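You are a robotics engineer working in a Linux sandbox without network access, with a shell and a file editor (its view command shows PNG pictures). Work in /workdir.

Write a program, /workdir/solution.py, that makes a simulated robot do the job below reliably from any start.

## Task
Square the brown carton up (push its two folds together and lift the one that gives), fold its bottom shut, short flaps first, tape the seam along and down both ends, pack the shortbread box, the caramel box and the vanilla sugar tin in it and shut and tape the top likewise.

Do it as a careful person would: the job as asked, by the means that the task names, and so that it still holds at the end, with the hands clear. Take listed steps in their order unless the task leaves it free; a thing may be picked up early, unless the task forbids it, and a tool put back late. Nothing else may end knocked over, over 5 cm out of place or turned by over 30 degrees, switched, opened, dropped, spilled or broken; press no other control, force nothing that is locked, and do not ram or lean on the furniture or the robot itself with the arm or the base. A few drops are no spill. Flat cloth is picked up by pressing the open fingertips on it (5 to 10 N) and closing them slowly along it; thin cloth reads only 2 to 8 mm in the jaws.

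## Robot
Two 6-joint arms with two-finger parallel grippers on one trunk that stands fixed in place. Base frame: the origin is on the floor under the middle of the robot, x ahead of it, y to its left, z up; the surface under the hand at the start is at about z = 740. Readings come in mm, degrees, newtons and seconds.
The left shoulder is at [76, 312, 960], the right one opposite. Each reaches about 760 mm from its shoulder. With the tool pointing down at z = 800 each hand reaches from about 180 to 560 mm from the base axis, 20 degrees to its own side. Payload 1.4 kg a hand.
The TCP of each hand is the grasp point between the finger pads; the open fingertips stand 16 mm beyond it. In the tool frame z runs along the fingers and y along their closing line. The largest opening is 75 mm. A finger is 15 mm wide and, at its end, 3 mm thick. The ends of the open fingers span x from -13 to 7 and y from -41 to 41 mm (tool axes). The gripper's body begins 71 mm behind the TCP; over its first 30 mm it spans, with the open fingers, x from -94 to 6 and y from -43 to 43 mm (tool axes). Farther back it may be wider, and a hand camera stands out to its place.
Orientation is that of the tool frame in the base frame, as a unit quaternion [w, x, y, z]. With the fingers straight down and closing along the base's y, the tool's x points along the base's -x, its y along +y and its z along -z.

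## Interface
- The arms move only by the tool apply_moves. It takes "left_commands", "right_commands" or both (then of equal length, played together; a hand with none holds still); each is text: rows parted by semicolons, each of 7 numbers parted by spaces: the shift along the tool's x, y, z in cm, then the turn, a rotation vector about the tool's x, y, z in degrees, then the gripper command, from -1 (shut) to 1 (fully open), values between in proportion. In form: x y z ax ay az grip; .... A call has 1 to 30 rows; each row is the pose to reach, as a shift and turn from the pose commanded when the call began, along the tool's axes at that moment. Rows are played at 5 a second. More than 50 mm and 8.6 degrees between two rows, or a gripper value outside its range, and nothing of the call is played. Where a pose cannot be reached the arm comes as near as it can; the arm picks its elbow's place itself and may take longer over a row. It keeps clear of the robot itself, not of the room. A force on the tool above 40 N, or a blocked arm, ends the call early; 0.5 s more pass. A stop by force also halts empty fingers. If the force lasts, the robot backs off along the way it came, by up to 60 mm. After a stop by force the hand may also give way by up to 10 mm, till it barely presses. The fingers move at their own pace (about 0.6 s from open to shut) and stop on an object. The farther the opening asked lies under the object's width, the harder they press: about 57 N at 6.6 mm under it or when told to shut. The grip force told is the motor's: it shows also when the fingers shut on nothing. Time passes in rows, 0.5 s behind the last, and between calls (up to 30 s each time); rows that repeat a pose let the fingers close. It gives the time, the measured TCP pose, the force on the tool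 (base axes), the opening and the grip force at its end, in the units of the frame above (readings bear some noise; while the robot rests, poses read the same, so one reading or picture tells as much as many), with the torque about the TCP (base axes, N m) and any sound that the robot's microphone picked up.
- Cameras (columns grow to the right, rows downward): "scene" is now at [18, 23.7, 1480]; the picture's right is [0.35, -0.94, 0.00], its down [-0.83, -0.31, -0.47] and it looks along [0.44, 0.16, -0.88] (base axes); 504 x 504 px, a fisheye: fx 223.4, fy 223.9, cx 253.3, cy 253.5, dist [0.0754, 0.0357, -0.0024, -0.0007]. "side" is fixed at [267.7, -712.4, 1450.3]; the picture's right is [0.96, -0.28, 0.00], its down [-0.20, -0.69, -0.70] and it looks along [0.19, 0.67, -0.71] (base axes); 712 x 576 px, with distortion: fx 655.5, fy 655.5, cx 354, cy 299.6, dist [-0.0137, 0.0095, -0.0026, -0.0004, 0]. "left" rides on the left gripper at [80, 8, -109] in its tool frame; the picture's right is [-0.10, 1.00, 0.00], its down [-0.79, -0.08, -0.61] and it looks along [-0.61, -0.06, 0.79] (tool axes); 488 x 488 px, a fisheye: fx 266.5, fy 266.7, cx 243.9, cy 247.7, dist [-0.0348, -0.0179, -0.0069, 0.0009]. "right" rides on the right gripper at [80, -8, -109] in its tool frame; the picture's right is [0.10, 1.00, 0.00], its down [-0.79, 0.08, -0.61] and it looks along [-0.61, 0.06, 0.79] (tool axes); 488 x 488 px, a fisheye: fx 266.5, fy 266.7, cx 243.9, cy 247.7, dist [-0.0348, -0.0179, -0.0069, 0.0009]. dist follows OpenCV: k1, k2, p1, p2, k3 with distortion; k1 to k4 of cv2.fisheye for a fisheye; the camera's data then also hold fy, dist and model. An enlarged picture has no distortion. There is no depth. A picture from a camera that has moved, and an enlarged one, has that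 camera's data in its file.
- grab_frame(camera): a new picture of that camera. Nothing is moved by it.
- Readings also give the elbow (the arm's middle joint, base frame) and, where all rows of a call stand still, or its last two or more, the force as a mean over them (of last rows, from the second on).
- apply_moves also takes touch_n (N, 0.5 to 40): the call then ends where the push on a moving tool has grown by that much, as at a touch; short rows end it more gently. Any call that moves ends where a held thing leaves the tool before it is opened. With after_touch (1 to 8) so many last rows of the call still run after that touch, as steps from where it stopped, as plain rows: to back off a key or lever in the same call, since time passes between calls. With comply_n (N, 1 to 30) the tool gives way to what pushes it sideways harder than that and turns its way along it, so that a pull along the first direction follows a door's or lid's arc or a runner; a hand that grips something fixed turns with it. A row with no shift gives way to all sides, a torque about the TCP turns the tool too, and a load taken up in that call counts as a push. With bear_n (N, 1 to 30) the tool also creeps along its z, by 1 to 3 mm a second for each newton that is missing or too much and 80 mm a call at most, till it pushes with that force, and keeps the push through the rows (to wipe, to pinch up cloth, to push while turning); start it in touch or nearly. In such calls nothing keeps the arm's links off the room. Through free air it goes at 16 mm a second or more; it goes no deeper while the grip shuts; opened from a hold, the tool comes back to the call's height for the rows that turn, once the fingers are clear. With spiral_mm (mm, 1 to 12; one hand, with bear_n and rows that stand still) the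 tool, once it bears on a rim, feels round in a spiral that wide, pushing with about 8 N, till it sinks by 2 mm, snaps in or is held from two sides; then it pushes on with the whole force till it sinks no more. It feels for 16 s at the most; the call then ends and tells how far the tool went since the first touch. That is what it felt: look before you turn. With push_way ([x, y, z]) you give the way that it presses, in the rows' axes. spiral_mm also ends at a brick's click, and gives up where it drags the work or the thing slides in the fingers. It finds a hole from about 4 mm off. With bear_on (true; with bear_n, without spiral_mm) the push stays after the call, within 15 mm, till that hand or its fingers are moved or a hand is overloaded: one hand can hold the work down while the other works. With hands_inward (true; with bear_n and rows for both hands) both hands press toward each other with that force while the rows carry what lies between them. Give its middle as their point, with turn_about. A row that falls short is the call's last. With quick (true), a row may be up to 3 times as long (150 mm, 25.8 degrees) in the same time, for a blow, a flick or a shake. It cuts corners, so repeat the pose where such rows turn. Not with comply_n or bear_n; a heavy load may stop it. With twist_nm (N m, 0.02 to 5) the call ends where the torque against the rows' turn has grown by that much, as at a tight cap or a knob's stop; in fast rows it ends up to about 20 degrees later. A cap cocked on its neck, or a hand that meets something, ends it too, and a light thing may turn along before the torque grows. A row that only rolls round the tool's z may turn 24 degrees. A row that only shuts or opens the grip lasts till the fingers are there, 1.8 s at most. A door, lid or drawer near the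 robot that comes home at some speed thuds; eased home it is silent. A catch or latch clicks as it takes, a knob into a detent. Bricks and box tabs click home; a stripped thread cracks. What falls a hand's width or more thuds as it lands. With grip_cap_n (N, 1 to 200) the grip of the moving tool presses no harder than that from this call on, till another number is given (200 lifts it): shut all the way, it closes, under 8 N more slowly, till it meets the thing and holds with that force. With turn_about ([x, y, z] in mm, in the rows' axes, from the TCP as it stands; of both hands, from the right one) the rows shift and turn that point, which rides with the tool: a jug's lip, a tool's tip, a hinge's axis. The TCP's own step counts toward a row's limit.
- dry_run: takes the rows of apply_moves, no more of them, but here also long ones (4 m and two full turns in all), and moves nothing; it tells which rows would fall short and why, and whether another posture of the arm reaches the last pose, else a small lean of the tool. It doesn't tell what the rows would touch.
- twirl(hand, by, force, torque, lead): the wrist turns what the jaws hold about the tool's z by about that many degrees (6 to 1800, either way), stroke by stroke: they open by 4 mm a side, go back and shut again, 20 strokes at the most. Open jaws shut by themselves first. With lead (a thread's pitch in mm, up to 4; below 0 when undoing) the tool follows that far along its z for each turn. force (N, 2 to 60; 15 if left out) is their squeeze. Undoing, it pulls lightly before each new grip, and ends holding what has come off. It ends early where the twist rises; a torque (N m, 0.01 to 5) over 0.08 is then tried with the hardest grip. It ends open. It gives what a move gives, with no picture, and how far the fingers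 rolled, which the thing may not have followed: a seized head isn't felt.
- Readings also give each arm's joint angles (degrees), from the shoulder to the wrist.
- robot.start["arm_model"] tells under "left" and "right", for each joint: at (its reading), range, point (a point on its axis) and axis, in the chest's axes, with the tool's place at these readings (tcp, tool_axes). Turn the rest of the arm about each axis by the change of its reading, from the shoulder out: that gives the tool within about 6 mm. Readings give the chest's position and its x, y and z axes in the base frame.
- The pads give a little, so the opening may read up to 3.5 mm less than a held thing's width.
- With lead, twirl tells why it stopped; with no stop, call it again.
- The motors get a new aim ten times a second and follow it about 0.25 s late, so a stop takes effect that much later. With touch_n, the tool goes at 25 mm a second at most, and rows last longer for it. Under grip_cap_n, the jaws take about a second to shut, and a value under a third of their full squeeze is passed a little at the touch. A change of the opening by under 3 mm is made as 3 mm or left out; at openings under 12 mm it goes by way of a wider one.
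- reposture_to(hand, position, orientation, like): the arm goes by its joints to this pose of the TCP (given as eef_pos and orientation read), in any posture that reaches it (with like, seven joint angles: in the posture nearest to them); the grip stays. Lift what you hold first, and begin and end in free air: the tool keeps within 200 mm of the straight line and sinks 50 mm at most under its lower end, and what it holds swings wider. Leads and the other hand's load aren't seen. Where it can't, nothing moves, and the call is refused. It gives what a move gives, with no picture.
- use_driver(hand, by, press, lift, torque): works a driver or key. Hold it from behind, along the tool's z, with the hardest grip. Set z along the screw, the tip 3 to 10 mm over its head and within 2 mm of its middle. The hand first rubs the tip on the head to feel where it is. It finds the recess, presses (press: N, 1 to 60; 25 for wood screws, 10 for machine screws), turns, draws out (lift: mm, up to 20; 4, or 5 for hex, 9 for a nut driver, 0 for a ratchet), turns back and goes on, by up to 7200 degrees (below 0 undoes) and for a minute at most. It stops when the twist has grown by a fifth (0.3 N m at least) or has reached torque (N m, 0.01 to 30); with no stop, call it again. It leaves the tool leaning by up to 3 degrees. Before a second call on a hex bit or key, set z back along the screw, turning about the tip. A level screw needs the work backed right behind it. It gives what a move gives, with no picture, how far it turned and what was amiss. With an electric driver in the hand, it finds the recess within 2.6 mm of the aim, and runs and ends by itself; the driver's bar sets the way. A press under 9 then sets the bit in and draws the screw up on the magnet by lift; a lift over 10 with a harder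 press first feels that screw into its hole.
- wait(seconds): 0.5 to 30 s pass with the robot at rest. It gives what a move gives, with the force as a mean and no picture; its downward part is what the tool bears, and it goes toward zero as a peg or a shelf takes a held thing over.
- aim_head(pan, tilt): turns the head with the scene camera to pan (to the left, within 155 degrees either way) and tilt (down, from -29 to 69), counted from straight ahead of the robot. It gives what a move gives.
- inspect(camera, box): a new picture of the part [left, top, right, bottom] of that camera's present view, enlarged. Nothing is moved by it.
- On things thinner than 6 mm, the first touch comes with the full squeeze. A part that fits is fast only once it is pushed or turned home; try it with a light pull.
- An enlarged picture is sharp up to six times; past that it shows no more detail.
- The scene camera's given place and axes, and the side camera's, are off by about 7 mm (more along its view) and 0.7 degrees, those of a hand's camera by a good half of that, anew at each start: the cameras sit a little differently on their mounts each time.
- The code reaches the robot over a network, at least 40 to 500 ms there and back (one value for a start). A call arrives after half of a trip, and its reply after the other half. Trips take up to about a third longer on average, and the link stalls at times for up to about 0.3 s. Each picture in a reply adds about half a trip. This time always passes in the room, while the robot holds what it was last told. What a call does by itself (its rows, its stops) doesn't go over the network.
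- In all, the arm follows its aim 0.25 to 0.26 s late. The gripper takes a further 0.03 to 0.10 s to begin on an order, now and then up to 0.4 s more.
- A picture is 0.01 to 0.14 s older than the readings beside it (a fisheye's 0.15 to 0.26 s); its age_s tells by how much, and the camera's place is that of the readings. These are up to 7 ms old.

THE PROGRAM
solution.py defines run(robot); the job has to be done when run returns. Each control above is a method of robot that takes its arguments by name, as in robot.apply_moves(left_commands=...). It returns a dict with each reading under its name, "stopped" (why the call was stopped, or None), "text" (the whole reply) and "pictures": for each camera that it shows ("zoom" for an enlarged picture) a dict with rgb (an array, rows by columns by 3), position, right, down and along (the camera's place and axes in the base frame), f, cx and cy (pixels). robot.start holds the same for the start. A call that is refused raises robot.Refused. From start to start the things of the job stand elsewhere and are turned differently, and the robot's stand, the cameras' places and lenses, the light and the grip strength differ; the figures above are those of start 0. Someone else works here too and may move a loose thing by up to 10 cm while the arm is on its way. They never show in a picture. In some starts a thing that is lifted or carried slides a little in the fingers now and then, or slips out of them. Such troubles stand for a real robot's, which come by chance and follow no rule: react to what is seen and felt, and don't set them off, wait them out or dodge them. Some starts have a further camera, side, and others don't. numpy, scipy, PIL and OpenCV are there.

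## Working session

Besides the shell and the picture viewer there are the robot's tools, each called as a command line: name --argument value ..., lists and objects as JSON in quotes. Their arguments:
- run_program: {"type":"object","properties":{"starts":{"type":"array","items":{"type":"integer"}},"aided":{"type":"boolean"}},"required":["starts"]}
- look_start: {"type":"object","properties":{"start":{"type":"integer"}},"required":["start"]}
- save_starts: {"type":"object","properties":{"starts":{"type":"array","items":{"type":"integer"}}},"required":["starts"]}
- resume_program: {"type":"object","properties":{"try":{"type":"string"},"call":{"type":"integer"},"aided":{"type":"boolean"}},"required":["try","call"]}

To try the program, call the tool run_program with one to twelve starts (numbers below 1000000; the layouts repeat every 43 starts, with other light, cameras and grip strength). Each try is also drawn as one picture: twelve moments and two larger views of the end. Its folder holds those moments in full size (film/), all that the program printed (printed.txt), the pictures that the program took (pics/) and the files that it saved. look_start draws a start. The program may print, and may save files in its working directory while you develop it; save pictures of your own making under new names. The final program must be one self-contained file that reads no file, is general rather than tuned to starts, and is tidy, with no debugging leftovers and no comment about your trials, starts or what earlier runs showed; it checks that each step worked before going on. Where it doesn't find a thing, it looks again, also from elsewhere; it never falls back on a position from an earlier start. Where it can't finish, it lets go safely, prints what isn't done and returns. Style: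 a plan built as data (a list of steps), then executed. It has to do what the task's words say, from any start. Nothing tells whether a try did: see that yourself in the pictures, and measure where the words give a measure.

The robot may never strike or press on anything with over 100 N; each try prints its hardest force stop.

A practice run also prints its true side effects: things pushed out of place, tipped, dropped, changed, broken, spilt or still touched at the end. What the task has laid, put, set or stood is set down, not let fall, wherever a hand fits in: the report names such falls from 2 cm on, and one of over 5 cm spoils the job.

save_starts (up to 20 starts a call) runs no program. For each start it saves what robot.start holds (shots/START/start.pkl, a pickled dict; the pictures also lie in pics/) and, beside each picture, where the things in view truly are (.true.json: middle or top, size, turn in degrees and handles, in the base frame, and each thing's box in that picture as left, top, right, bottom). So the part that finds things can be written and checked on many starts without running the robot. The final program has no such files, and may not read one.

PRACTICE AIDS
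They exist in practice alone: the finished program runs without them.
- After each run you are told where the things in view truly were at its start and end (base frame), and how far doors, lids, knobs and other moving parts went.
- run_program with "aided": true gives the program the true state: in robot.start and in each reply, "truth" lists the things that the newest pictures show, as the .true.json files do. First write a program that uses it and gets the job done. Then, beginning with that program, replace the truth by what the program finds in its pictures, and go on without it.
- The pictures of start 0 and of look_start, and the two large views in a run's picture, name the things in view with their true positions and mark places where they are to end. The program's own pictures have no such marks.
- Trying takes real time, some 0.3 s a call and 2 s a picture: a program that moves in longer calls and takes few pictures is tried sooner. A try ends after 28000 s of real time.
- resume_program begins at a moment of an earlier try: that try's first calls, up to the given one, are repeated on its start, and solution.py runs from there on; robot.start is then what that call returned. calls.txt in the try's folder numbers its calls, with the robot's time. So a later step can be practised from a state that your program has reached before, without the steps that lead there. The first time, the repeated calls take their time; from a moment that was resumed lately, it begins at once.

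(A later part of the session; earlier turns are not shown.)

View /tmp/a.png

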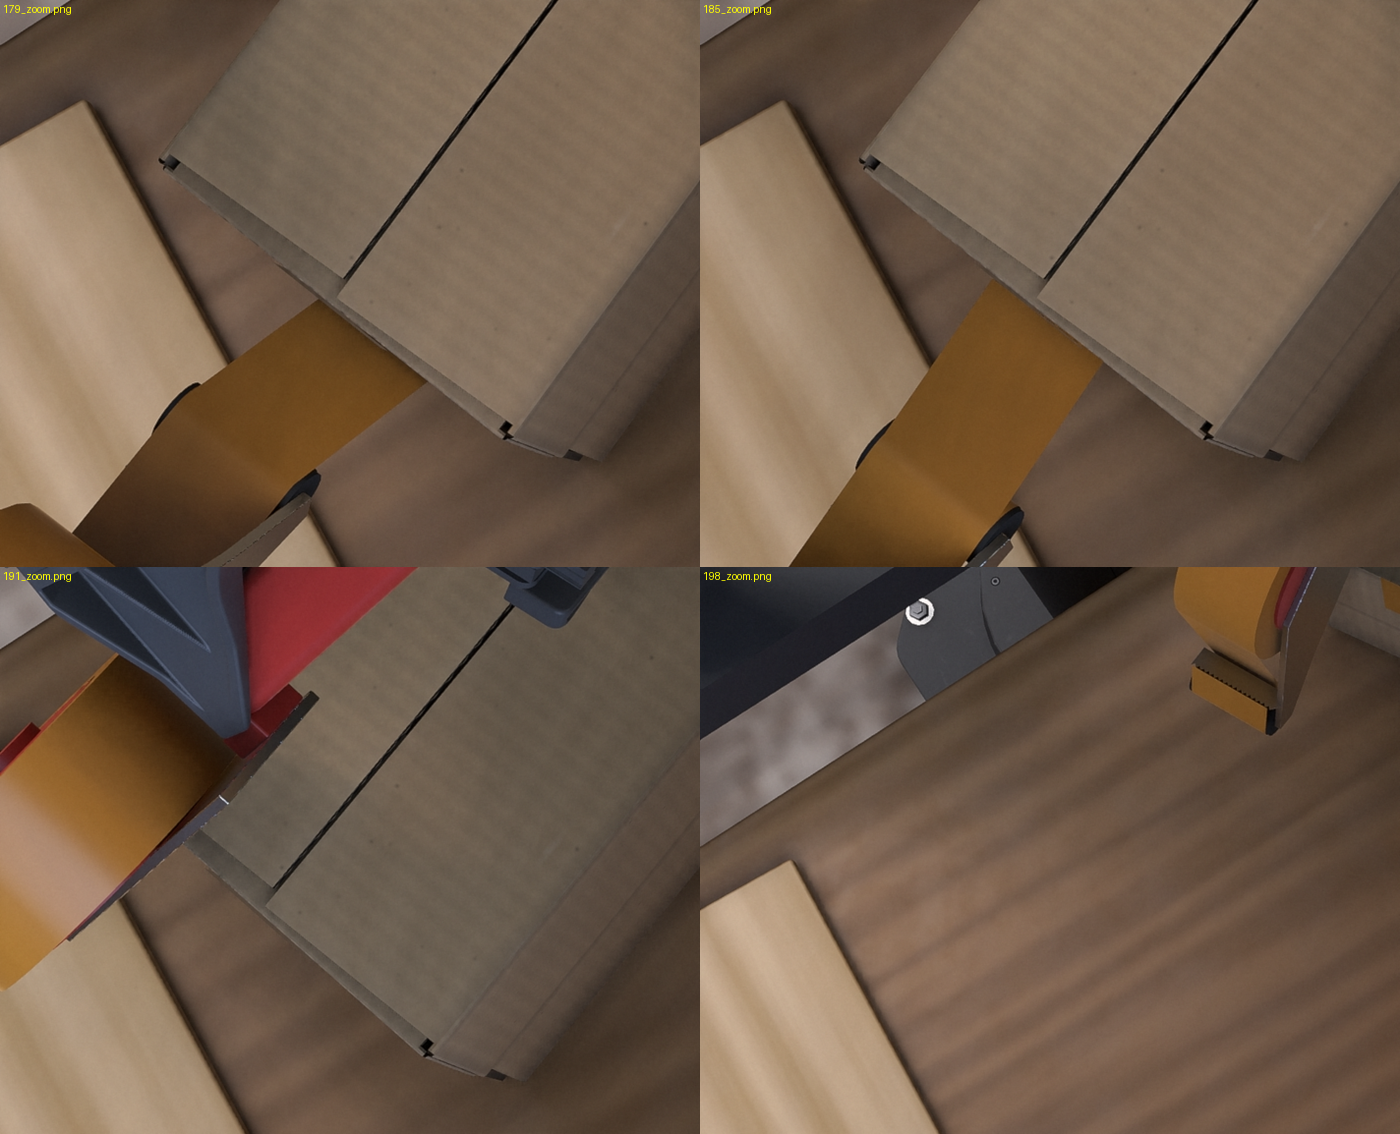

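```bash
cd /workdir/dev; ls -la; cat base.py; cat rig.py
```

```text
total 108
drwxr-xr-x 2 agent agent  4096 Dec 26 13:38 .
drwxr-xr-x 8 agent agent  4096 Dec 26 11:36 ..
-rw-r--r-- 1 agent agent 10314 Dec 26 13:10 base.py
-rw-r--r-- 1 agent agent  1396 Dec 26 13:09 col.py
-rw-r--r-- 1 agent agent  9189 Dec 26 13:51 dbg.py
-rw-r--r-- 1 agent agent  1029 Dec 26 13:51 e.py
-rw-r--r-- 1 agent agent  1572 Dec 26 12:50 e2.py
-rw-r--r-- 1 agent agent  1070 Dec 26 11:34 kin.py
-rw-r--r-- 1 agent agent  1314 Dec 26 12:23 lay.py
-rwxr-xr-x 1 agent agent   492 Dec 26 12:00 mk.sh
-rw-r--r-- 1 agent agent  1533 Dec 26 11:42 off.py
-rwxr-xr-x 1 agent agent   155 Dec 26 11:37 pr.sh
-rw-r--r-- 1 agent agent  6016 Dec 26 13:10 rig.py
-rwxr-xr-x 1 agent agent  1298 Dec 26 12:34 sheet.py
-rw-r--r-- 1 agent agent   838 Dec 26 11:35 t1.py
-rw-r--r-- 1 agent agent   701 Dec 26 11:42 t2.py
-rw-r--r-- 1 agent agent  1110 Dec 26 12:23 t3.py
-rw-r--r-- 1 agent agent   771 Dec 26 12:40 t4.py
-rw-r--r-- 1 agent agent   880 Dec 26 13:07 t5.py
-rw-r--r-- 1 agent agent  1140 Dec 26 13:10 t6.py
-rw-r--r-- 1 agent agent  1038 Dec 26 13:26 t7.py
-rw-r--r-- 1 agent agent  1480 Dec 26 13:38 t8.py
import math

import cv2
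import numpy as np
from scipy import ndimage, optimize
from scipy.spatial.transform import Rotation

X, Y, Z = np.eye(3)
HANDS = ("left", "right")
SIGN = {"left": 1.0, "right": -1.0}


# ---------------------------------------------------------------- geometry

def vec(*v):
    return np.array(v, float)


def unit(v):
    v = np.asarray(v, float)
    return v / np.linalg.norm(v)


def turn(axis, degrees):
    return Rotation.from_rotvec(unit(axis) * math.radians(degrees)).as_matrix()


def rotvec(matrix):
    return np.degrees(Rotation.from_matrix(matrix).as_rotvec())


def from_rotvec(v):
    return Rotation.from_rotvec(np.radians(v)).as_matrix()


def wrap(degrees, period=360.0):
    return (degrees + period / 2) % period - period / 2


def aim(z, x):
    """Tool axes with the fingers along z and the camera's side towards x."""
    z = unit(z)
    x = unit(np.asarray(x, float) - z * np.dot(x, z))
    return np.column_stack([x, np.cross(z, x), z])


DOWN = aim(-Z, -X)


class Pose:
    """A rigid frame: origin p (mm) and axes R (columns)."""

    def __init__(self, p=(0, 0, 0), R=np.eye(3)):
        self.p, self.R = np.array(p, float), np.array(R, float)

    def __mul__(self, other):
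        return Pose(self.p + self.R @ other.p, self.R @ other.R)

    def inv(self):
        return Pose(-self.R.T @ self.p, self.R.T)

    def at(self, *point):
        return np.asarray(point[0] if len(point) == 1 else point, float) @ self.R.T + self.p

    def local(self, point):
        return (np.asarray(point, float) - self.p) @ self.R

    def moved(self, shift):
        return Pose(self.p + shift, self.R)

    def along(self, *shift):
        return Pose(self.at(*shift), self.R)

    def turned(self, axis, degrees, about=None):
        about = self.p if about is None else np.asarray(about, float)
        R = turn(axis, degrees)
        return Pose(about + R @ (self.p - about), R @ self.R)

    def blend(self, other, t):
        return Pose(self.p + t * (other.p - self.p), from_rotvec(t * rotvec(other.R @ self.R.T)) @ self.R)

    def gap(self, other):
        return np.linalg.norm(other.p - self.p), np.linalg.norm(rotvec(other.R @ self.R.T))

    @property
    def yaw(self):
        return math.degrees(math.atan2(self.R[1, 0], self.R[0, 0]))

    def __repr__(self):
        return "[%.1f %.1f %.1f | x %.2f %.2f %.2f | z %.2f %.2f %.2f]" % (*self.p, *self.R[:, 0], *self.R[:, 2])


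def flat_pose(x, y, z, yaw):
    return Pose((x, y, z), turn(Z, yaw))


# ---------------------------------------------------------------- arm model

UPPER_ARM, FOREARM, WRIST, HAND, TCP_OFFSET = 264.0, (245.0, 60.0), 74.0, 166.3, 44.0
TIP = 16.0
STIFFNESS = vec(80, 80, 80, 10, 10, 10)
JOINT_RANGE = np.array([[-148, 173], [-88, 118], [2, 175], [-88, 88], [2, 178], [-118, 118]], float)


def arm_base(hand):
    return vec(60.0, 300.0 * SIGN[hand], 960.0)


def joints_for(hand, pose):
    """The six joint angles that give a tool pose, or None when it is too far."""
    x, z = pose.R[:, 0], pose.R[:, 2]
    wrist = pose.p - TCP_OFFSET * x - HAND * z - arm_base(hand)
    heading = math.atan2(wrist[1], wrist[0])
    out = vec(math.cos(heading), math.sin(heading), 0)
    side = np.cross(Z, out)
    pitch = math.atan2(-z[2], z @ out)
    r = wrist @ out - WRIST * math.cos(pitch) - 20.0
    h = wrist[2] + WRIST * math.sin(pitch)
    lower = math.hypot(*FOREARM)
    cosine = (r * r + h * h - UPPER_ARM ** 2 - lower ** 2) / (2 * UPPER_ARM * lower)
    if abs(cosine) > 1:
        return None
    bend = math.acos(cosine)
    q2 = math.atan2(r, h) - math.atan2(lower * math.sin(bend), UPPER_ARM + lower * cosine)
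    q3 = bend + math.atan2(FOREARM[1], FOREARM[0])
    q4 = pitch - (q2 + q3 - math.pi / 2)
    q5 = math.asin(np.clip(z @ side, -1, 1))
    level_x = -out * math.sin(pitch) - Z * math.cos(pitch)
    q6 = math.atan2(np.cross(level_x, x) @ z, level_x @ x)
    s = SIGN[hand]
    q = np.degrees([-s * heading, q2, q3, q4, math.pi / 2 + s * q5, -s * q6])
    q[3] = wrap(q[3])
    return q


def arm_frames(hand, q):
    """Shoulder, elbow, the two wrist points and the tool pose at these joint angles."""
    s = SIGN[hand]
    R = turn(Z, -s * q[0])
    shoulder = arm_base(hand) + R @ vec(20, 0, 0)
    R = R @ turn(Y, q[1])
    elbow = shoulder + R @ vec(0, 0, UPPER_ARM)
    R = R @ turn(Y, q[2] - 90)
    wrist = elbow + R @ vec(FOREARM[0], 0, FOREARM[1])
    R = R @ turn(Y, q[3])
    swivel = wrist + R @ vec(WRIST, 0, 0)
    R = R @ turn(Z, s * (q[4] - 90)) @ turn(X, -s * q[5])
    return shoulder, elbow, wrist, swivel, Pose(swivel + R @ vec(HAND, 0, -TCP_OFFSET), R @ aim(X, -Z))


def jacobian(hand, q, point):
    """Speeds (m) of a point on the tool and its turning, per radian of each joint."""
    tool = arm_frames(hand, q)[4]
    local = tool.local(point)
    columns = []
    for nudge in np.eye(6) * 0.01:
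        nudged = arm_frames(hand, q + nudge)[4]
        columns.append([*(nudged.at(local) - point) / 1000 / math.radians(0.01), *rotvec(nudged.R @ tool.R.T) / 0.01])
    return np.array(columns).T


def pressing(hand, pose, force, point=None, load=None):
    """The command under which the soft arm rests at a pose while a point of it exerts a force.

    A load is a carried weight with the point where it acts.
    """
    q = joints_for(hand, pose)
    if q is None:
        return pose
    torque = jacobian(hand, q, pose.at(0, 0, TIP) if point is None else point)[:3].T @ force
    if load is not None:
        torque += jacobian(hand, q, load[1])[2] * load[0]
    return arm_frames(hand, np.clip(q + np.degrees(torque / STIFFNESS), *JOINT_RANGE.T))[4]


def margin(hand, pose):
    """Degrees left to the nearest joint limit; below zero the pose is out of reach."""
    q = joints_for(hand, pose)
    if q is None:
        return -90.0
    return min(np.min(q - JOINT_RANGE[:, 0]), np.min(JOINT_RANGE[:, 1] - q), q[2] - 22.0)


# ---------------------------------------------------------------- room taken by the arms

TABLE = 740.0


def hand_balls(opening):
    """Balls (x, y, z, radius) in the tool frame that cover the gripper and its camera."""
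    finger = np.array([(0, 2, 11, 6), (-2, 4, 0, 8), (-8, 7, -14, 13), (-20, 10, -32, 18), (-5, 12, -50, 14),
                       (-40, 12, -48, 18), (-75, 12, -62, 20)]) + vec(0, opening / 2, 0, 0)
    half = np.vstack([finger, [(x, 25, -88, 20) for x in (-12, -44, -76)]])
    return np.vstack([half, half * vec(1, -1, 1, 1),
                      [(-44, 0, -120, 38), (-44, 0, -166, 40), (15, 0, -125, 16), (45, 0, -128, 16), (80, 0, -120, 27)]])


def arm_balls(hand, q, balls):
    """Centres and radii of the balls that cover the whole arm, for many postures at once."""
    q = np.radians(np.atleast_2d(q))
    s = SIGN[hand]

    def about(axis, angles):
        return Rotation.from_rotvec(angles[:, None] * axis).as_matrix()

    R = about(Z, -s * q[:, 0])
    shoulder = arm_base(hand) + R @ vec(20, 0, 0)
    R = R @ about(Y, q[:, 1])
    elbow = shoulder + R @ vec(0, 0, UPPER_ARM)
    R = R @ about(Y, q[:, 2] - math.pi / 2)
    wrist = elbow + R @ vec(FOREARM[0], 0, FOREARM[1])
    R = R @ about(Y, q[:, 3])
    swivel = wrist + R @ vec(WRIST, 0, 0)
    R = R @ about(Z, s * (q[:, 4] - math.pi / 2)) @ about(X, -s * q[:, 5])
    on_tool = vec(HAND, 0, -TCP_OFFSET) + balls[:, :3] @ aim(X, -Z).T
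    links = [np.linspace(a, b, n, axis=1) for a, b, n in ((shoulder, elbow, 4), (elbow, wrist, 6), (wrist, swivel, 2))]
    centres = np.concatenate([swivel[:, None] + np.einsum("nij,kj->nki", R, on_tool), *links], axis=1)
    return centres, np.r_[balls[:, 3], np.full(12, 44.0)]


def box_distance(points, frame, half):
    q = np.abs(frame.local(points)) - half
    return np.linalg.norm(np.maximum(q, 0), axis=-1) + np.minimum(q.max(-1), 0)


def clearance(arm, boxes=(), other_arm=None):
    """The least distance from an arm to the table, the trunk, the boxes and the other arm."""
    centres, radii = arm
    near = np.minimum(centres[..., 2] - TABLE, np.linalg.norm(centres[..., :2], axis=-1) - 45.0)
    for frame, half in boxes:
        near = np.minimum(near, box_distance(centres, frame, half))
    if other_arm is not None:
        for centre, radius in zip(other_arm[0][0], other_arm[1]):
            near = np.minimum(near, np.linalg.norm(centres - centre, axis=-1) - radius)
    return (near - radii).min(-1)


# ---------------------------------------------------------------- cameras

class View:
    """A picture with its camera: projects points and casts rays."""

    def __init__(self, data):
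        self.rgb = data["rgb"]
        self.pose = Pose(data["position"], np.column_stack([data["right"], data["down"], data["along"]]))
        self.f = vec(data["f"], data.get("fy", data["f"]))
        self.c = vec(data["cx"], data["cy"])
        self.k = np.array(data["dist"], float) if data.get("model") == "fisheye" else None

    def bent(self, angle):
        a2 = angle * angle
        return angle * (1 + a2 * (self.k[0] + a2 * (self.k[1] + a2 * (self.k[2] + a2 * self.k[3]))))

    def project(self, points):
        q = self.pose.local(points)
        if self.k is None:
            return q[..., :2] / np.maximum(q[..., 2:], 1e-6) * self.f + self.c
        r = np.maximum(np.linalg.norm(q[..., :2], axis=-1, keepdims=True), 1e-9)
        return q[..., :2] / r * self.bent(np.minimum(np.arctan2(r, q[..., 2:]), 1.5)) * self.f + self.c

    def rays(self, pixels):
        d = (np.asarray(pixels, float) - self.c) / self.f
        if self.k is None:
            q = np.concatenate([d, np.ones(d.shape[:-1] + (1,))], -1)
            q /= np.linalg.norm(q, axis=-1, keepdims=True)
        else:
            r = np.maximum(np.linalg.norm(d, axis=-1, keepdims=True), 1e-9)
            table = np.linspace(0, 1.5, 300)
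            angle = np.interp(r, self.bent(table), table)
            q = np.concatenate([d / r * np.sin(angle), np.cos(angle)], -1)
        return q @ self.pose.R.T

    def on_level(self, pixels, z):
        d = self.rays(pixels)
        return self.pose.p + d * ((z - self.pose.p[2]) / d[..., 2:])

    def sample(self, points, image=None):
        uv = self.project(points).astype(np.float32)
        image = self.rgb if image is None else image
        return cv2.remap(image, uv[..., 0], uv[..., 1], cv2.INTER_LINEAR)


# ---------------------------------------------------------------- motion

class Trouble(Exception):
    """A step did not work out."""


def other(hand):
    return "left" if hand == "right" else "right"


class Rig:
    """The robot, moved by poses in the base frame."""

    def __init__(self, robot):
        self.robot = robot
        self.now = dict(robot.start)
        self.sent = {h: self.pose(h) for h in HANDS}
        self.jaw = {h: min(1.0, self.opening(h) / 37.5 - 1) for h in HANDS}
        self.carried = {h: np.zeros((0, 4)) for h in HANDS}
        self.boxes = {}
        self.dice = np.random.default_rng(0)

    def call(self, name, **arguments):
        reply = getattr(self.robot, name)(**arguments)
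        self.now.update(reply)
        return reply

    def pose(self, hand):
        w, x, y, z = self.now[hand + "_orientation"]
        return Pose(self.now[hand + "_eef_pos"], Rotation.from_quat([x, y, z, w]).as_matrix())

    def force(self, hand):
        return np.array(self.now[hand + "_contact_force"], float)

    def opening(self, hand):
        return self.now[hand + "_opening"]

    def joints(self, hand):
        return np.delete(np.array(self.now[hand + "_joint angles"], float), 2)

    def look(self, camera, box=None):
        if box is None:
            return View(self.call("grab_frame", camera=camera)["pictures"][camera])
        return View(self.call("inspect", camera=camera, box=[int(round(v)) for v in box])["pictures"]["zoom"])

    def play(self, rows, **options):
        """Plays equally long lists of poses, one for each hand. Tells why it stopped early."""
        count = len(next(iter(rows.values())))
        for first in range(0, count, 30):
            commands = {}
            for hand, poses in rows.items():
                back = self.sent[hand].inv()
                steps = [back * pose for pose in poses[first:first + 30]]
                commands[hand + "_commands"] = "; ".join(
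                    "%.3f %.3f %.3f %.3f %.3f %.3f %.3f" % (*(s.p / 10), *rotvec(s.R), self.jaw[hand]) for s in steps)
            stopped = self.call("apply_moves", **commands, **options)["stopped"]
            for hand, poses in rows.items():
                self.sent[hand] = self.pose(hand) if stopped else poses[first:first + 30][-1]
            if stopped:
                return stopped
        return None

    def move(self, step=25.0, swing=6.0, hold=0, left=None, right=None, **options):
        """Straight lines through way points; the hands reach their n-th points together."""
        ways = {h: w if isinstance(w, list) else [w] for h, w in (("left", left), ("right", right)) if w is not None}
        rows = {h: [] for h in ways}
        at = {h: self.sent[h] for h in ways}
        for i in range(max(map(len, ways.values()))):
            goal = {h: w[min(i, len(w) - 1)] for h, w in ways.items()}
            gaps = np.array([at[h].gap(goal[h]) for h in ways])
            n = max(1, math.ceil(np.max(gaps / (step, swing)) - 1e-6))
            for h in ways:
                rows[h] += [at[h].blend(goal[h], (k + 1) / n) for k in range(n)]
            at = goal
        return self.play({h: r + r[-1:] * hold for h, r in rows.items()}, **options)

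    def go(self, hand, way, **options):
        return self.move(**{hand: way}, **options)

    def grip(self, width, *hands, rows=3, **options):
        for hand in hands:
            self.jaw[hand] = float(np.clip(width / 37.5 - 1, -1, 1))
        return self.play({h: [self.sent[h]] * rows for h in hands}, **options)

    def arm(self, hand, q=None):
        balls = np.vstack([hand_balls(self.opening(hand)), self.carried[hand]])
        return arm_balls(hand, self.joints(hand) if q is None else q, balls)

    def room(self, hand, q):
        return clearance(self.arm(hand, q), self.boxes.values(), self.arm(other(hand)))

    def route(self, hand, start, goal, wanted=30.0):
        """Postures from start to goal that keep clear of what is known to stand around."""
        t = np.linspace(0, 1, 25)[:, None]
        ends = np.minimum(self.room(hand, np.array([start, goal])) - 3.0, wanted)
        weights = vec(3, 3, 2.5, 2, 1.5, 1)
        humps = np.hstack([np.sin(math.pi * t), np.sin(2 * math.pi * t) / 2, np.sin(3 * math.pi * t) / 3])
        need = np.minimum(wanted, np.minimum(ends[0] + 200 * t[:, 0], ends[1] + 200 * (1 - t[:, 0])))

        def ways(bends):
            return np.clip(start + (goal - start) * t + humps @ bends, *(JOINT_RANGE + (2, -2)).T)

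        best, spread = np.zeros((3, 6)), 0.0
        for attempt in range(14):
            bends = best + spread * self.dice.normal(size=(60 if spread else 1, 3, 6))
            bends[0] = best
            q = ways(bends)
            lack = np.maximum(need - self.room(hand, q.reshape(-1, 6)).reshape(len(q), -1), 0)
            cost = 10 * lack.sum(1) + np.linalg.norm(np.diff(q, axis=1) * weights, axis=-1).sum(1)
            k = np.argmin(cost)
            best, spread = bends[k], 16.0 * 0.88 ** attempt
            if lack[k].max() < 1.0 and attempt in (0, 5, 9):
                break
        if lack[k].max() > 15.0:
            raise Trouble("no free way for the %s arm" % hand)
        return q[k]

    def travel(self, hand, goal, **options):
        """Takes a hand through free air to a pose."""
        if margin(hand, goal) < 0:
            raise Trouble("out of the %s arm's reach" % hand)
        way = self.route(hand, joints_for(hand, self.sent[hand]), joints_for(hand, goal))
        fine = np.column_stack([np.interp(np.linspace(0, 24, 241), np.arange(25), column) for column in way.T])
        poses = [arm_frames(hand, q)[4] for q in fine]
        rows, last = [], self.sent[hand]
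        for pose, following in zip(poses, poses[1:]):
            if np.any(np.array(last.gap(following)) > (36.0, 7.5)):
                rows.append(pose)
                last = pose
        if self.play({hand: rows + [goal]}, **options):
            raise Trouble("the %s arm was stopped on its way" % hand)
```

```bash
cd /workdir/dev; cat dbg.py; cat mk.sh; cat sheet.py; cat pr.sh; cat off.py
```

```text
np.set_printoptions(precision=1, suppress=True, linewidth=200)
TRUTH = {}
def truth(rig, fresh=None):
    if fresh:
        rig.look(fresh)
    for t in rig.now.get('truth') or []:
        TRUTH[t['name'].replace('brown carton ', '').replace('brown ','')] = t
    return TRUTH
def fm(v,n=0): return '('+' '.join('%.*f'%(n,x) for x in v)+')'
FRAME=[Pose()]
def show(rig, tag='', hands=HANDS, st=False):
    s = '%-7s' % (tag,)
    F=FRAME[0]
    for h in hands:
        p = rig.pose(h)
        s += ' %s%s d%s F%s' % (h[0].upper(), fm(F.local(p.at(0,0,16))), fm((p.p - rig.sent[h].p)@F.R), fm(rig.force(h)@F.R))
        r=rotvec(p.R @ rig.sent[h].R.T)
        if np.abs(r).max()>1.5: s+=' dr'+fm(r@F.R)
        if 0.3<rig.opening(h)<74: s+=' o%.1f'%rig.opening(h)
    if rig.now.get('stopped'): s += ' STOP:' + str(rig.now['stopped'])[15:75]
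    for l in rig.now['text'].split('\n'):
        if 'sound' in l or 'heard' in l: s += ' '+l
    print(s, end='' if st else '\n')
    if st: state(rig,'',keys=st)
def zoom(rig, cam, point, size):
    if cam == 'side': v = View(rig.cams[cam])
    elif cam == 'scene':
        key=tuple(np.round(rig.now['head pan, tilt']))
        if key not in HEADS: HEADS[key]=rig.look(cam)
        v=HEADS[key]
    else: v = rig.look(cam)
    uv = v.project(np.array(point, float))
    r = size / 2 * v.f[0] / np.linalg.norm(np.array(point) - v.pose.p)
    H, W = v.rgb.shape[:2]
    a = W / H
    return rig.look(cam, [max(0, uv[0] - r * a), max(0, uv[1] - r), min(W, uv[0] + r * a), min(H, uv[1] + r)])
def state(rig, tag='', cam=None, keys=True):
    TRUTH.clear()
    T = truth(rig, cam)
    s = ' <%s> ' % tag
    if 'carton' in T: s += 'c%s y%.0f t%s ' % (fm(FRAME[0].local(T['carton']['centre'])), T['carton']['yaw'], T['carton']['tilt'])
    for k in sorted(T, key=lambda k: k.split()[::-1]):
        if 'now' in T[k]:
            n=''.join(w[0] for w in k.split()[:2])
            if (keys is True and (abs(T[k]['now'])>1 and n not in('bw','rw') or n=='lw')) or (keys is not True and n in keys):
                s += '%s=%.0f ' % (n, T[k]['now'])
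    print(s)
def carton_truth(T):
    """front wall's middle; x along the tube, y to the left"""
    c = T['carton']
    return flat_pose(c['centre'][0], c['centre'][1], 740, wrap(c['yaw'] + 90, 180))
HEADS={}
def jt(rig,h):
    q=rig.joints(h); dq=joints_for(h,rig.sent[h])-q
    w=np.r_[rig.force(h),rig.now[h+'_wrist_torque']]
    print('    ',h,'dq',fm(dq,1),'tau',fm(-jacobian(h,q,rig.pose(h).p).T@w,2))
def enc(o):
    if isinstance(o, Pose): return 'Pose(%r,%r)' % (o.p.tolist(), o.R.tolist())
    if isinstance(o, np.ndarray): return 'np.array(%r)' % (o.tolist(),)
    if isinstance(o, dict): return '{' + ','.join('%s:%s' % (enc(k), enc(v)) for k, v in o.items()) + '}'
    if isinstance(o, list): return '[' + ','.join(map(enc, o)) + ']'
    if isinstance(o, tuple): return '(' + ''.join(enc(v) + ',' for v in o) + ')'
    if isinstance(o, (np.floating, np.integer, np.bool_)): return repr(o.item())
    if o is None or isinstance(o, (int, float, str, bool)): return repr(o)
    return 'None'
CALLS=[0]
_call=Rig.call
def _counted(self,name,**a):
    r=_call(self,name,**a); CALLS[0]+=1; return r
Rig.call=_counted
def ck(rig, name, W=None):
    cams={k:{a:(b if a!='rgb' else None) for a,b in v.items()} for k,v in rig.cams.items()}
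    with open('ck_%s.txt' % name, 'w') as f:
        f.write(enc(dict(calls=CALLS[0], sent=rig.sent, jaw=rig.jaw, frame=FRAME[0], cams=cams, W=W)))
    print('ck', name, CALLS[0])
def boot(robot):
    rig = Rig(robot); W = {}
    if 'RESUME' in globals():
        CALLS[0]=RESUME['calls']; rig.sent=RESUME['sent']; rig.jaw=RESUME['jaw']; FRAME[0]=RESUME['frame']; rig.cams=RESUME['cams']; W=RESUME['W'] or {}
        if 'side' in rig.cams: rig.cams['side']['rgb']=np.zeros((576,712,3),np.uint8)
    else:
        rig.cams = robot.start['pictures']
    return rig, W
def gun_truth(rig):
    g=truth(rig)['red tape gun']; c=vec(*g['centre']); h=vec(*g['handles'][0])-c
    return flat_pose(*c, math.degrees(math.atan2(-h[1],-h[0]))-10.4)
def gun_err(rig,G,hand='right'):
    """true centre and handle against those that the hand implies, in the gun's axes"""
    g=truth(rig)['red tape gun']; P=rig.pose(hand)*G.inv()
    return 'gun dc%s dh%s tilt %s'%(fm(P.local(g['centre'])),fm(P.local(g['handles'][0])-vec(-93,-17,0)),g['tilt'])
def ggrip(beta,ag,flip=True,c0=0):
    c,s=math.cos(math.radians(beta)),math.sin(math.radians(beta))
    return Pose((ag,-18,c0),aim((s,0,-c),(c,0,s) if flip else (-c,0,-s)))
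def gunat(S,s,z,g):
    c,n=math.cos(math.radians(g)),math.sin(math.radians(g))
    a=-vec(c,0,n); b=vec(-n,0,c); R=np.column_stack([a,b,np.cross(a,b)])
    return S*Pose(vec(s,0,z)-R@vec(143,-52,0),R)
def gcmd(P,G,force=(0,0,0)):
    return pressing('right',P*G,np.array(force,float),P.at(143,-52,0),(4.3,P.at(35,0,0)))
def gshow(rig,S,G,tag=''):
    P=rig.pose('right')*G.inv(); g=truth(rig).get('red tape gun')
    s='%-6s roller%s g%.0f F%s'%(tag,fm(S.local(P.at(143,-52,0))),math.degrees(math.atan2(-P.R[2,0],-P.R[:,0]@S.R[:,0])),fm(rig.force('right')@S.R))
    if g: s+=' dc%s dh%s t%s'%(fm(P.local(g['centre'])),fm(P.local(g['handles'][0])-vec(-93,-17,0)),g['tilt'])
    if rig.now.get('stopped'): s += ' STOP:' + str(rig.now['stopped'])[15:75]
    for l in rig.now['text'].split('\n'):
        if 'sound' in l.lower() or 'heard' in l: s += ' '+l
    print(s)
def ktruth(rig):
    T=truth(rig)
    g=lambda n:vec(*T[n]['centre']) if n in T else None
    l,r,b,f=g('left wall'),g('right wall'),g('back wall'),g('carton')
    c=(l+r)/2; x=unit(l-r); y=b-c if b is not None else c-f; y=unit(y-x*(x@y))
    return Pose(c,np.column_stack([x,y,np.cross(x,y)]))
def paddle(hand,F,half,w,cone=35,dz=0,out=0):
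    """F: y along the squeeze, x forward"""
    s=SIGN[hand]; u=-s*Y
    wv=vec(math.cos(math.radians(w)),0,-math.sin(math.radians(w)))
    z=math.cos(math.radians(cone))*u+math.sin(math.radians(cone))*wv
    return F*Pose(-u*(half+4+out)-16*z+dz*Z,aim(z,Y))
def kerr(rig,P,tag=''):
    k=ktruth(rig); print(tag,'c',fm(P.local(k.p)),'r',fm(rotvec(P.R.T@k.R)),end=''); state(rig)
def poke(S,n,half,a,r,R,off=0):
    n=S.R@vec(*n,0); t=np.cross(Z,n)
    c,s=math.cos(math.radians(a)),math.sin(math.radians(a))
    Q=S.p+n*(half-r*s)+Z*r*c+t*off+(n*c+Z*s)*3
    return Pose(Q-R@vec(0,0,16),R)
def struth(rig):
    K=ktruth(rig); x=K.R[:,0]*np.sign(K.R[1,0])
    return flat_pose(*K.p[:2],K.p[2]+50.5,math.degrees(math.atan2(x[1],x[0])))
def cam(h,S,n,half,a,f,lean=0,side=0,off=0,r=55,s=20):
    """back edge or tip on the flap at angle a"""
    n=S.R@vec(*n,0); t=np.cross(Z,n)
    R=turn(n,side)@turn(t,lean)@aim(-Z,n)
    c,sn=math.cos(math.radians(a)),math.sin(math.radians(a))
    early=a<52
    rr=75 if early else r
    Q=S.p+n*(half-rr*sn)+Z*rr*c+t*off+(n*c+Z*sn)*2
    pt=vec(-7-s*0.79,0,16-s*0.62) if early else vec(np.interp(a,[75,105],[-7,7]),0,16)
    return pressing(h,Pose(Q-R@pt,R),-f*Z,Q)
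def arc(h,S,n,half,a,r,R,f=0,off=0,out=0):
    n=S.R@vec(*n,0); t=np.cross(Z,n)
    c,s=math.cos(math.radians(a)),math.sin(math.radians(a)); nn=n*c+Z*s
    Q=S.p+n*(half-r*s)+Z*r*c+t*off+nn*(2+out)
    l=-nn@R; pt=vec(np.clip(l[0]*20,-7,7),np.clip(l[1]*10,-3,3),16)
    return pressing(h,Pose(Q-R@pt,R),-f*nn,Q)
def back(S,h,a,lean,fw,f=0,s=22,r=58,off=12,up=0):
    n=S.R[:,0]*SIGN[h]; t=np.cross(Z,n)
    R=turn(S.R[:,0],-fw)@turn(t,-lean)@aim(-Z,n)
    c,sn=math.cos(math.radians(a)),math.sin(math.radians(a))
    early=a<52+lean
    rr=75 if early else r
    Q=S.p+n*(110-rr*sn)+Z*(rr*c+up)-S.R[:,1]*off
    return pressing(h,Pose(Q-R@(vec(-7-s*.79,0,16-s*.62) if early else vec(-7,0,16)),R),-f*Z,Q)
def nearflap(S,h,a,lean,f=0,s=22,r=58,off=0,up=0,side=30):
    n=-S.R[:,1]*np.sign(S.R[0,1]); t=np.cross(Z,n)
    R=turn(n,SIGN[h]*side)@turn(t,-lean)@aim(-Z,n)
    c,sn=math.cos(math.radians(a)),math.sin(math.radians(a))
    early=a<52+lean
    rr=75 if early else r
    Q=S.p+n*(77-rr*sn)+Z*(rr*c+up+3)+S.R[:,0]*off
    return pressing(h,Pose(Q-R@(vec(-7-s*.79,0,16-s*.62) if early else vec(-7,0,16)),R),-f*Z,Q)
def farflap(S,h,a,pitch,f=0,s=22,r=58,off=0,up=0,toe=20):
    n=S.R[:,1]*np.sign(S.R[0,1]); t=np.cross(Z,n)
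    R=turn(Z,-SIGN[h]*toe)@turn(t,pitch)@aim(n,t*SIGN[h])
    c,sn=math.cos(math.radians(a)),math.sin(math.radians(a))
    early=a<90-(pitch-28)
    rr=75 if early else r
    Q=S.p+n*(77-rr*sn)+Z*(rr*c+up+3)+S.R[:,0]*off
    low=-np.sign(R[2,1])
    return pressing(h,Pose(Q-R@(vec(0,low*(3+s*.47),16-s*.88) if early else vec(0,3*low,16)),R),-f*Z,Q)
def gun_balls(G):
    b=np.array([(a,-18,0,17) for a in range(-140,-10,25)]+[(43+32*math.cos(t),6+32*math.sin(t),c,24) for t in np.arange(8)*math.pi/4 for c in(-8,8)]+[(a,bb,c,14) for a,bb in((100,-35),(125,-35),(140,-49)) for c in(-16,16)],float)
    return np.c_[G.local(b[:,:3]),b[:,3]]
def holdp(S,s,z,f,pitch=60):
    R=S.R@turn(Y,90-pitch)@aim(-Z,X)
    return pressing('left',Pose(S.at(s,0,z)-R@vec(5,0,16),R),-f*Z)
def regrip(rig,G):
    g=truth(rig)['red tape gun']; P=rig.pose('right')*G.inv()
    c=P.local(g['centre']); h=P.local(g['handles'][0])-c
    R=Rotation.align_vectors([unit(h)],[unit((-93,-17,0))])[0].as_matrix()
    return Pose(c,R).inv()*G
#!/bin/bash
# usage: mk.sh exp.py [run checkpoint] -> builds ../solution.py from the parts
cd /workdir/dev
cat base.py rig.py $(cat parts.txt 2>/dev/null) dbg.py > ../solution.py
if [ -n "$2" ]; then d=$(ls -d /workdir/runs/$(printf %03d $2)_*); f=$(find $d -name ck_$3.txt | head -1); echo "RESUME = $(cat $f)" >> ../solution.py; echo "try $(basename $d) call $(grep -o "^{'calls':[0-9]*" $f | cut -d: -f2)"; fi
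cat $1 >> ../solution.py && python3 -m py_compile ../solution.py && echo built
#!/usr/bin/env python3
"""sheet.py [run|last] [first] [count] [cols] [width] : contact sheet of a run's pictures -> /tmp/a.png ; prints printed.txt with -p"""
import sys,glob,os
from PIL import Image, ImageDraw
a=sys.argv[1:]
run=sorted(glob.glob('/workdir/runs/*'),key=lambda p:int(os.path.basename(p).split('_')[0]))[-1] if not a or a[0]=='last' else glob.glob('/workdir/runs/%03d_*'%int(a[0]))[0]
files=[f for f in sorted(glob.glob(run+'/pics/*.png')) if not os.path.basename(f).startswith('000_')]
files=[f for f in files if not os.environ.get('Z') or 'zoom' in f]
sel=a[1] if len(a)>1 else ':'
if ':' in sel:
    lo,hi=sel.split(':'); files=files[int(lo) if lo else None:int(hi) if hi else None]
else:
    files=[f for n in sel.split(',') for f in files if int(os.path.basename(f).split('_')[0])==int(n)]
cols=int(a[2]) if len(a)>2 else 3
w=int(a[3]) if len(a)>3 else 520
ims=[Image.open(f).convert('RGB') for f in files]
h=max(int(w*i.height/i.width) for i in ims)
W=Image.new('RGB',(w*min(cols,len(ims)),h*((len(ims)+cols-1)//cols)))
for k,(f,i) in enumerate(zip(files,ims)):
    i=i.resize((w,int(w*i.height/i.width)),Image.LANCZOS); ImageDraw.Draw(i).text((3,3),os.path.basename(f),fill=(255,255,0))
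    W.paste(i,(w*(k%cols),h*(k//cols)))
W.save('/tmp/a.png'); print(run,len(ims),W.size)
#!/bin/bash
d=$(ls -d /workdir/runs/* | sort -t/ -k4 -n | tail -1)
[ -n "$1" ] && d=$(ls -d /workdir/runs/$(printf %03d $1)_*)
echo $d; cat $d/printed.txt
import json,glob,os,sys
from base import *
from PIL import Image, ImageDraw
np.set_printoptions(precision=1,suppress=True,linewidth=200)
def rundir(n): return glob.glob('/workdir/runs/%03d_*'%n)[0]
def load(path):
    d=json.load(open(path[:-4]+'.json')); d['rgb']=np.array(Image.open(path).convert('RGB')); return View(d)
def pic(n,k,cam='*'): return load(glob.glob(rundir(n)+'/pics/%03d_%s.png'%(k,cam))[0])
def rect(v,frame,xs,ys,scale=2,grid=20):
    """rectify on frame's xy plane; image right=+x, down=+y"""
    gx,gy=np.meshgrid(np.arange(xs[0],xs[1],1/scale),np.arange(ys[0],ys[1],1/scale))
    im=Image.fromarray(v.sample(frame.at(np.stack([gx,gy,0*gx],-1))))
    d=ImageDraw.Draw(im,'RGBA')
    if grid:
        for x in range(int(math.ceil(xs[0]/grid))*grid,int(xs[1]),grid):
            d.line([((x-xs[0])*scale,0),((x-xs[0])*scale,im.height)],fill=(0,255,255,160 if x==0 else 60)); d.text(((x-xs[0])*scale+2,0),str(x),fill=(255,255,0))
        for y in range(int(math.ceil(ys[0]/grid))*grid,int(ys[1]),grid):
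            d.line([(0,(y-ys[0])*scale),(im.width,(y-ys[0])*scale)],fill=(0,255,255,160 if y==0 else 60)); d.text((0,(y-ys[0])*scale+1),str(y),fill=(255,255,0))
    return im
def sheet(ims,cols=3,out='/tmp/a.png'):
    ims=[Image.fromarray(i) if isinstance(i,np.ndarray) else i for i in ims]
    w=max(i.width for i in ims); h=max(i.height for i in ims)
    W=Image.new('RGB',(w*min(cols,len(ims)),h*((len(ims)+cols-1)//cols)))
    for k,i in enumerate(ims): W.paste(i,(w*(k%cols),h*(k//cols)))
    W.save(out)
```

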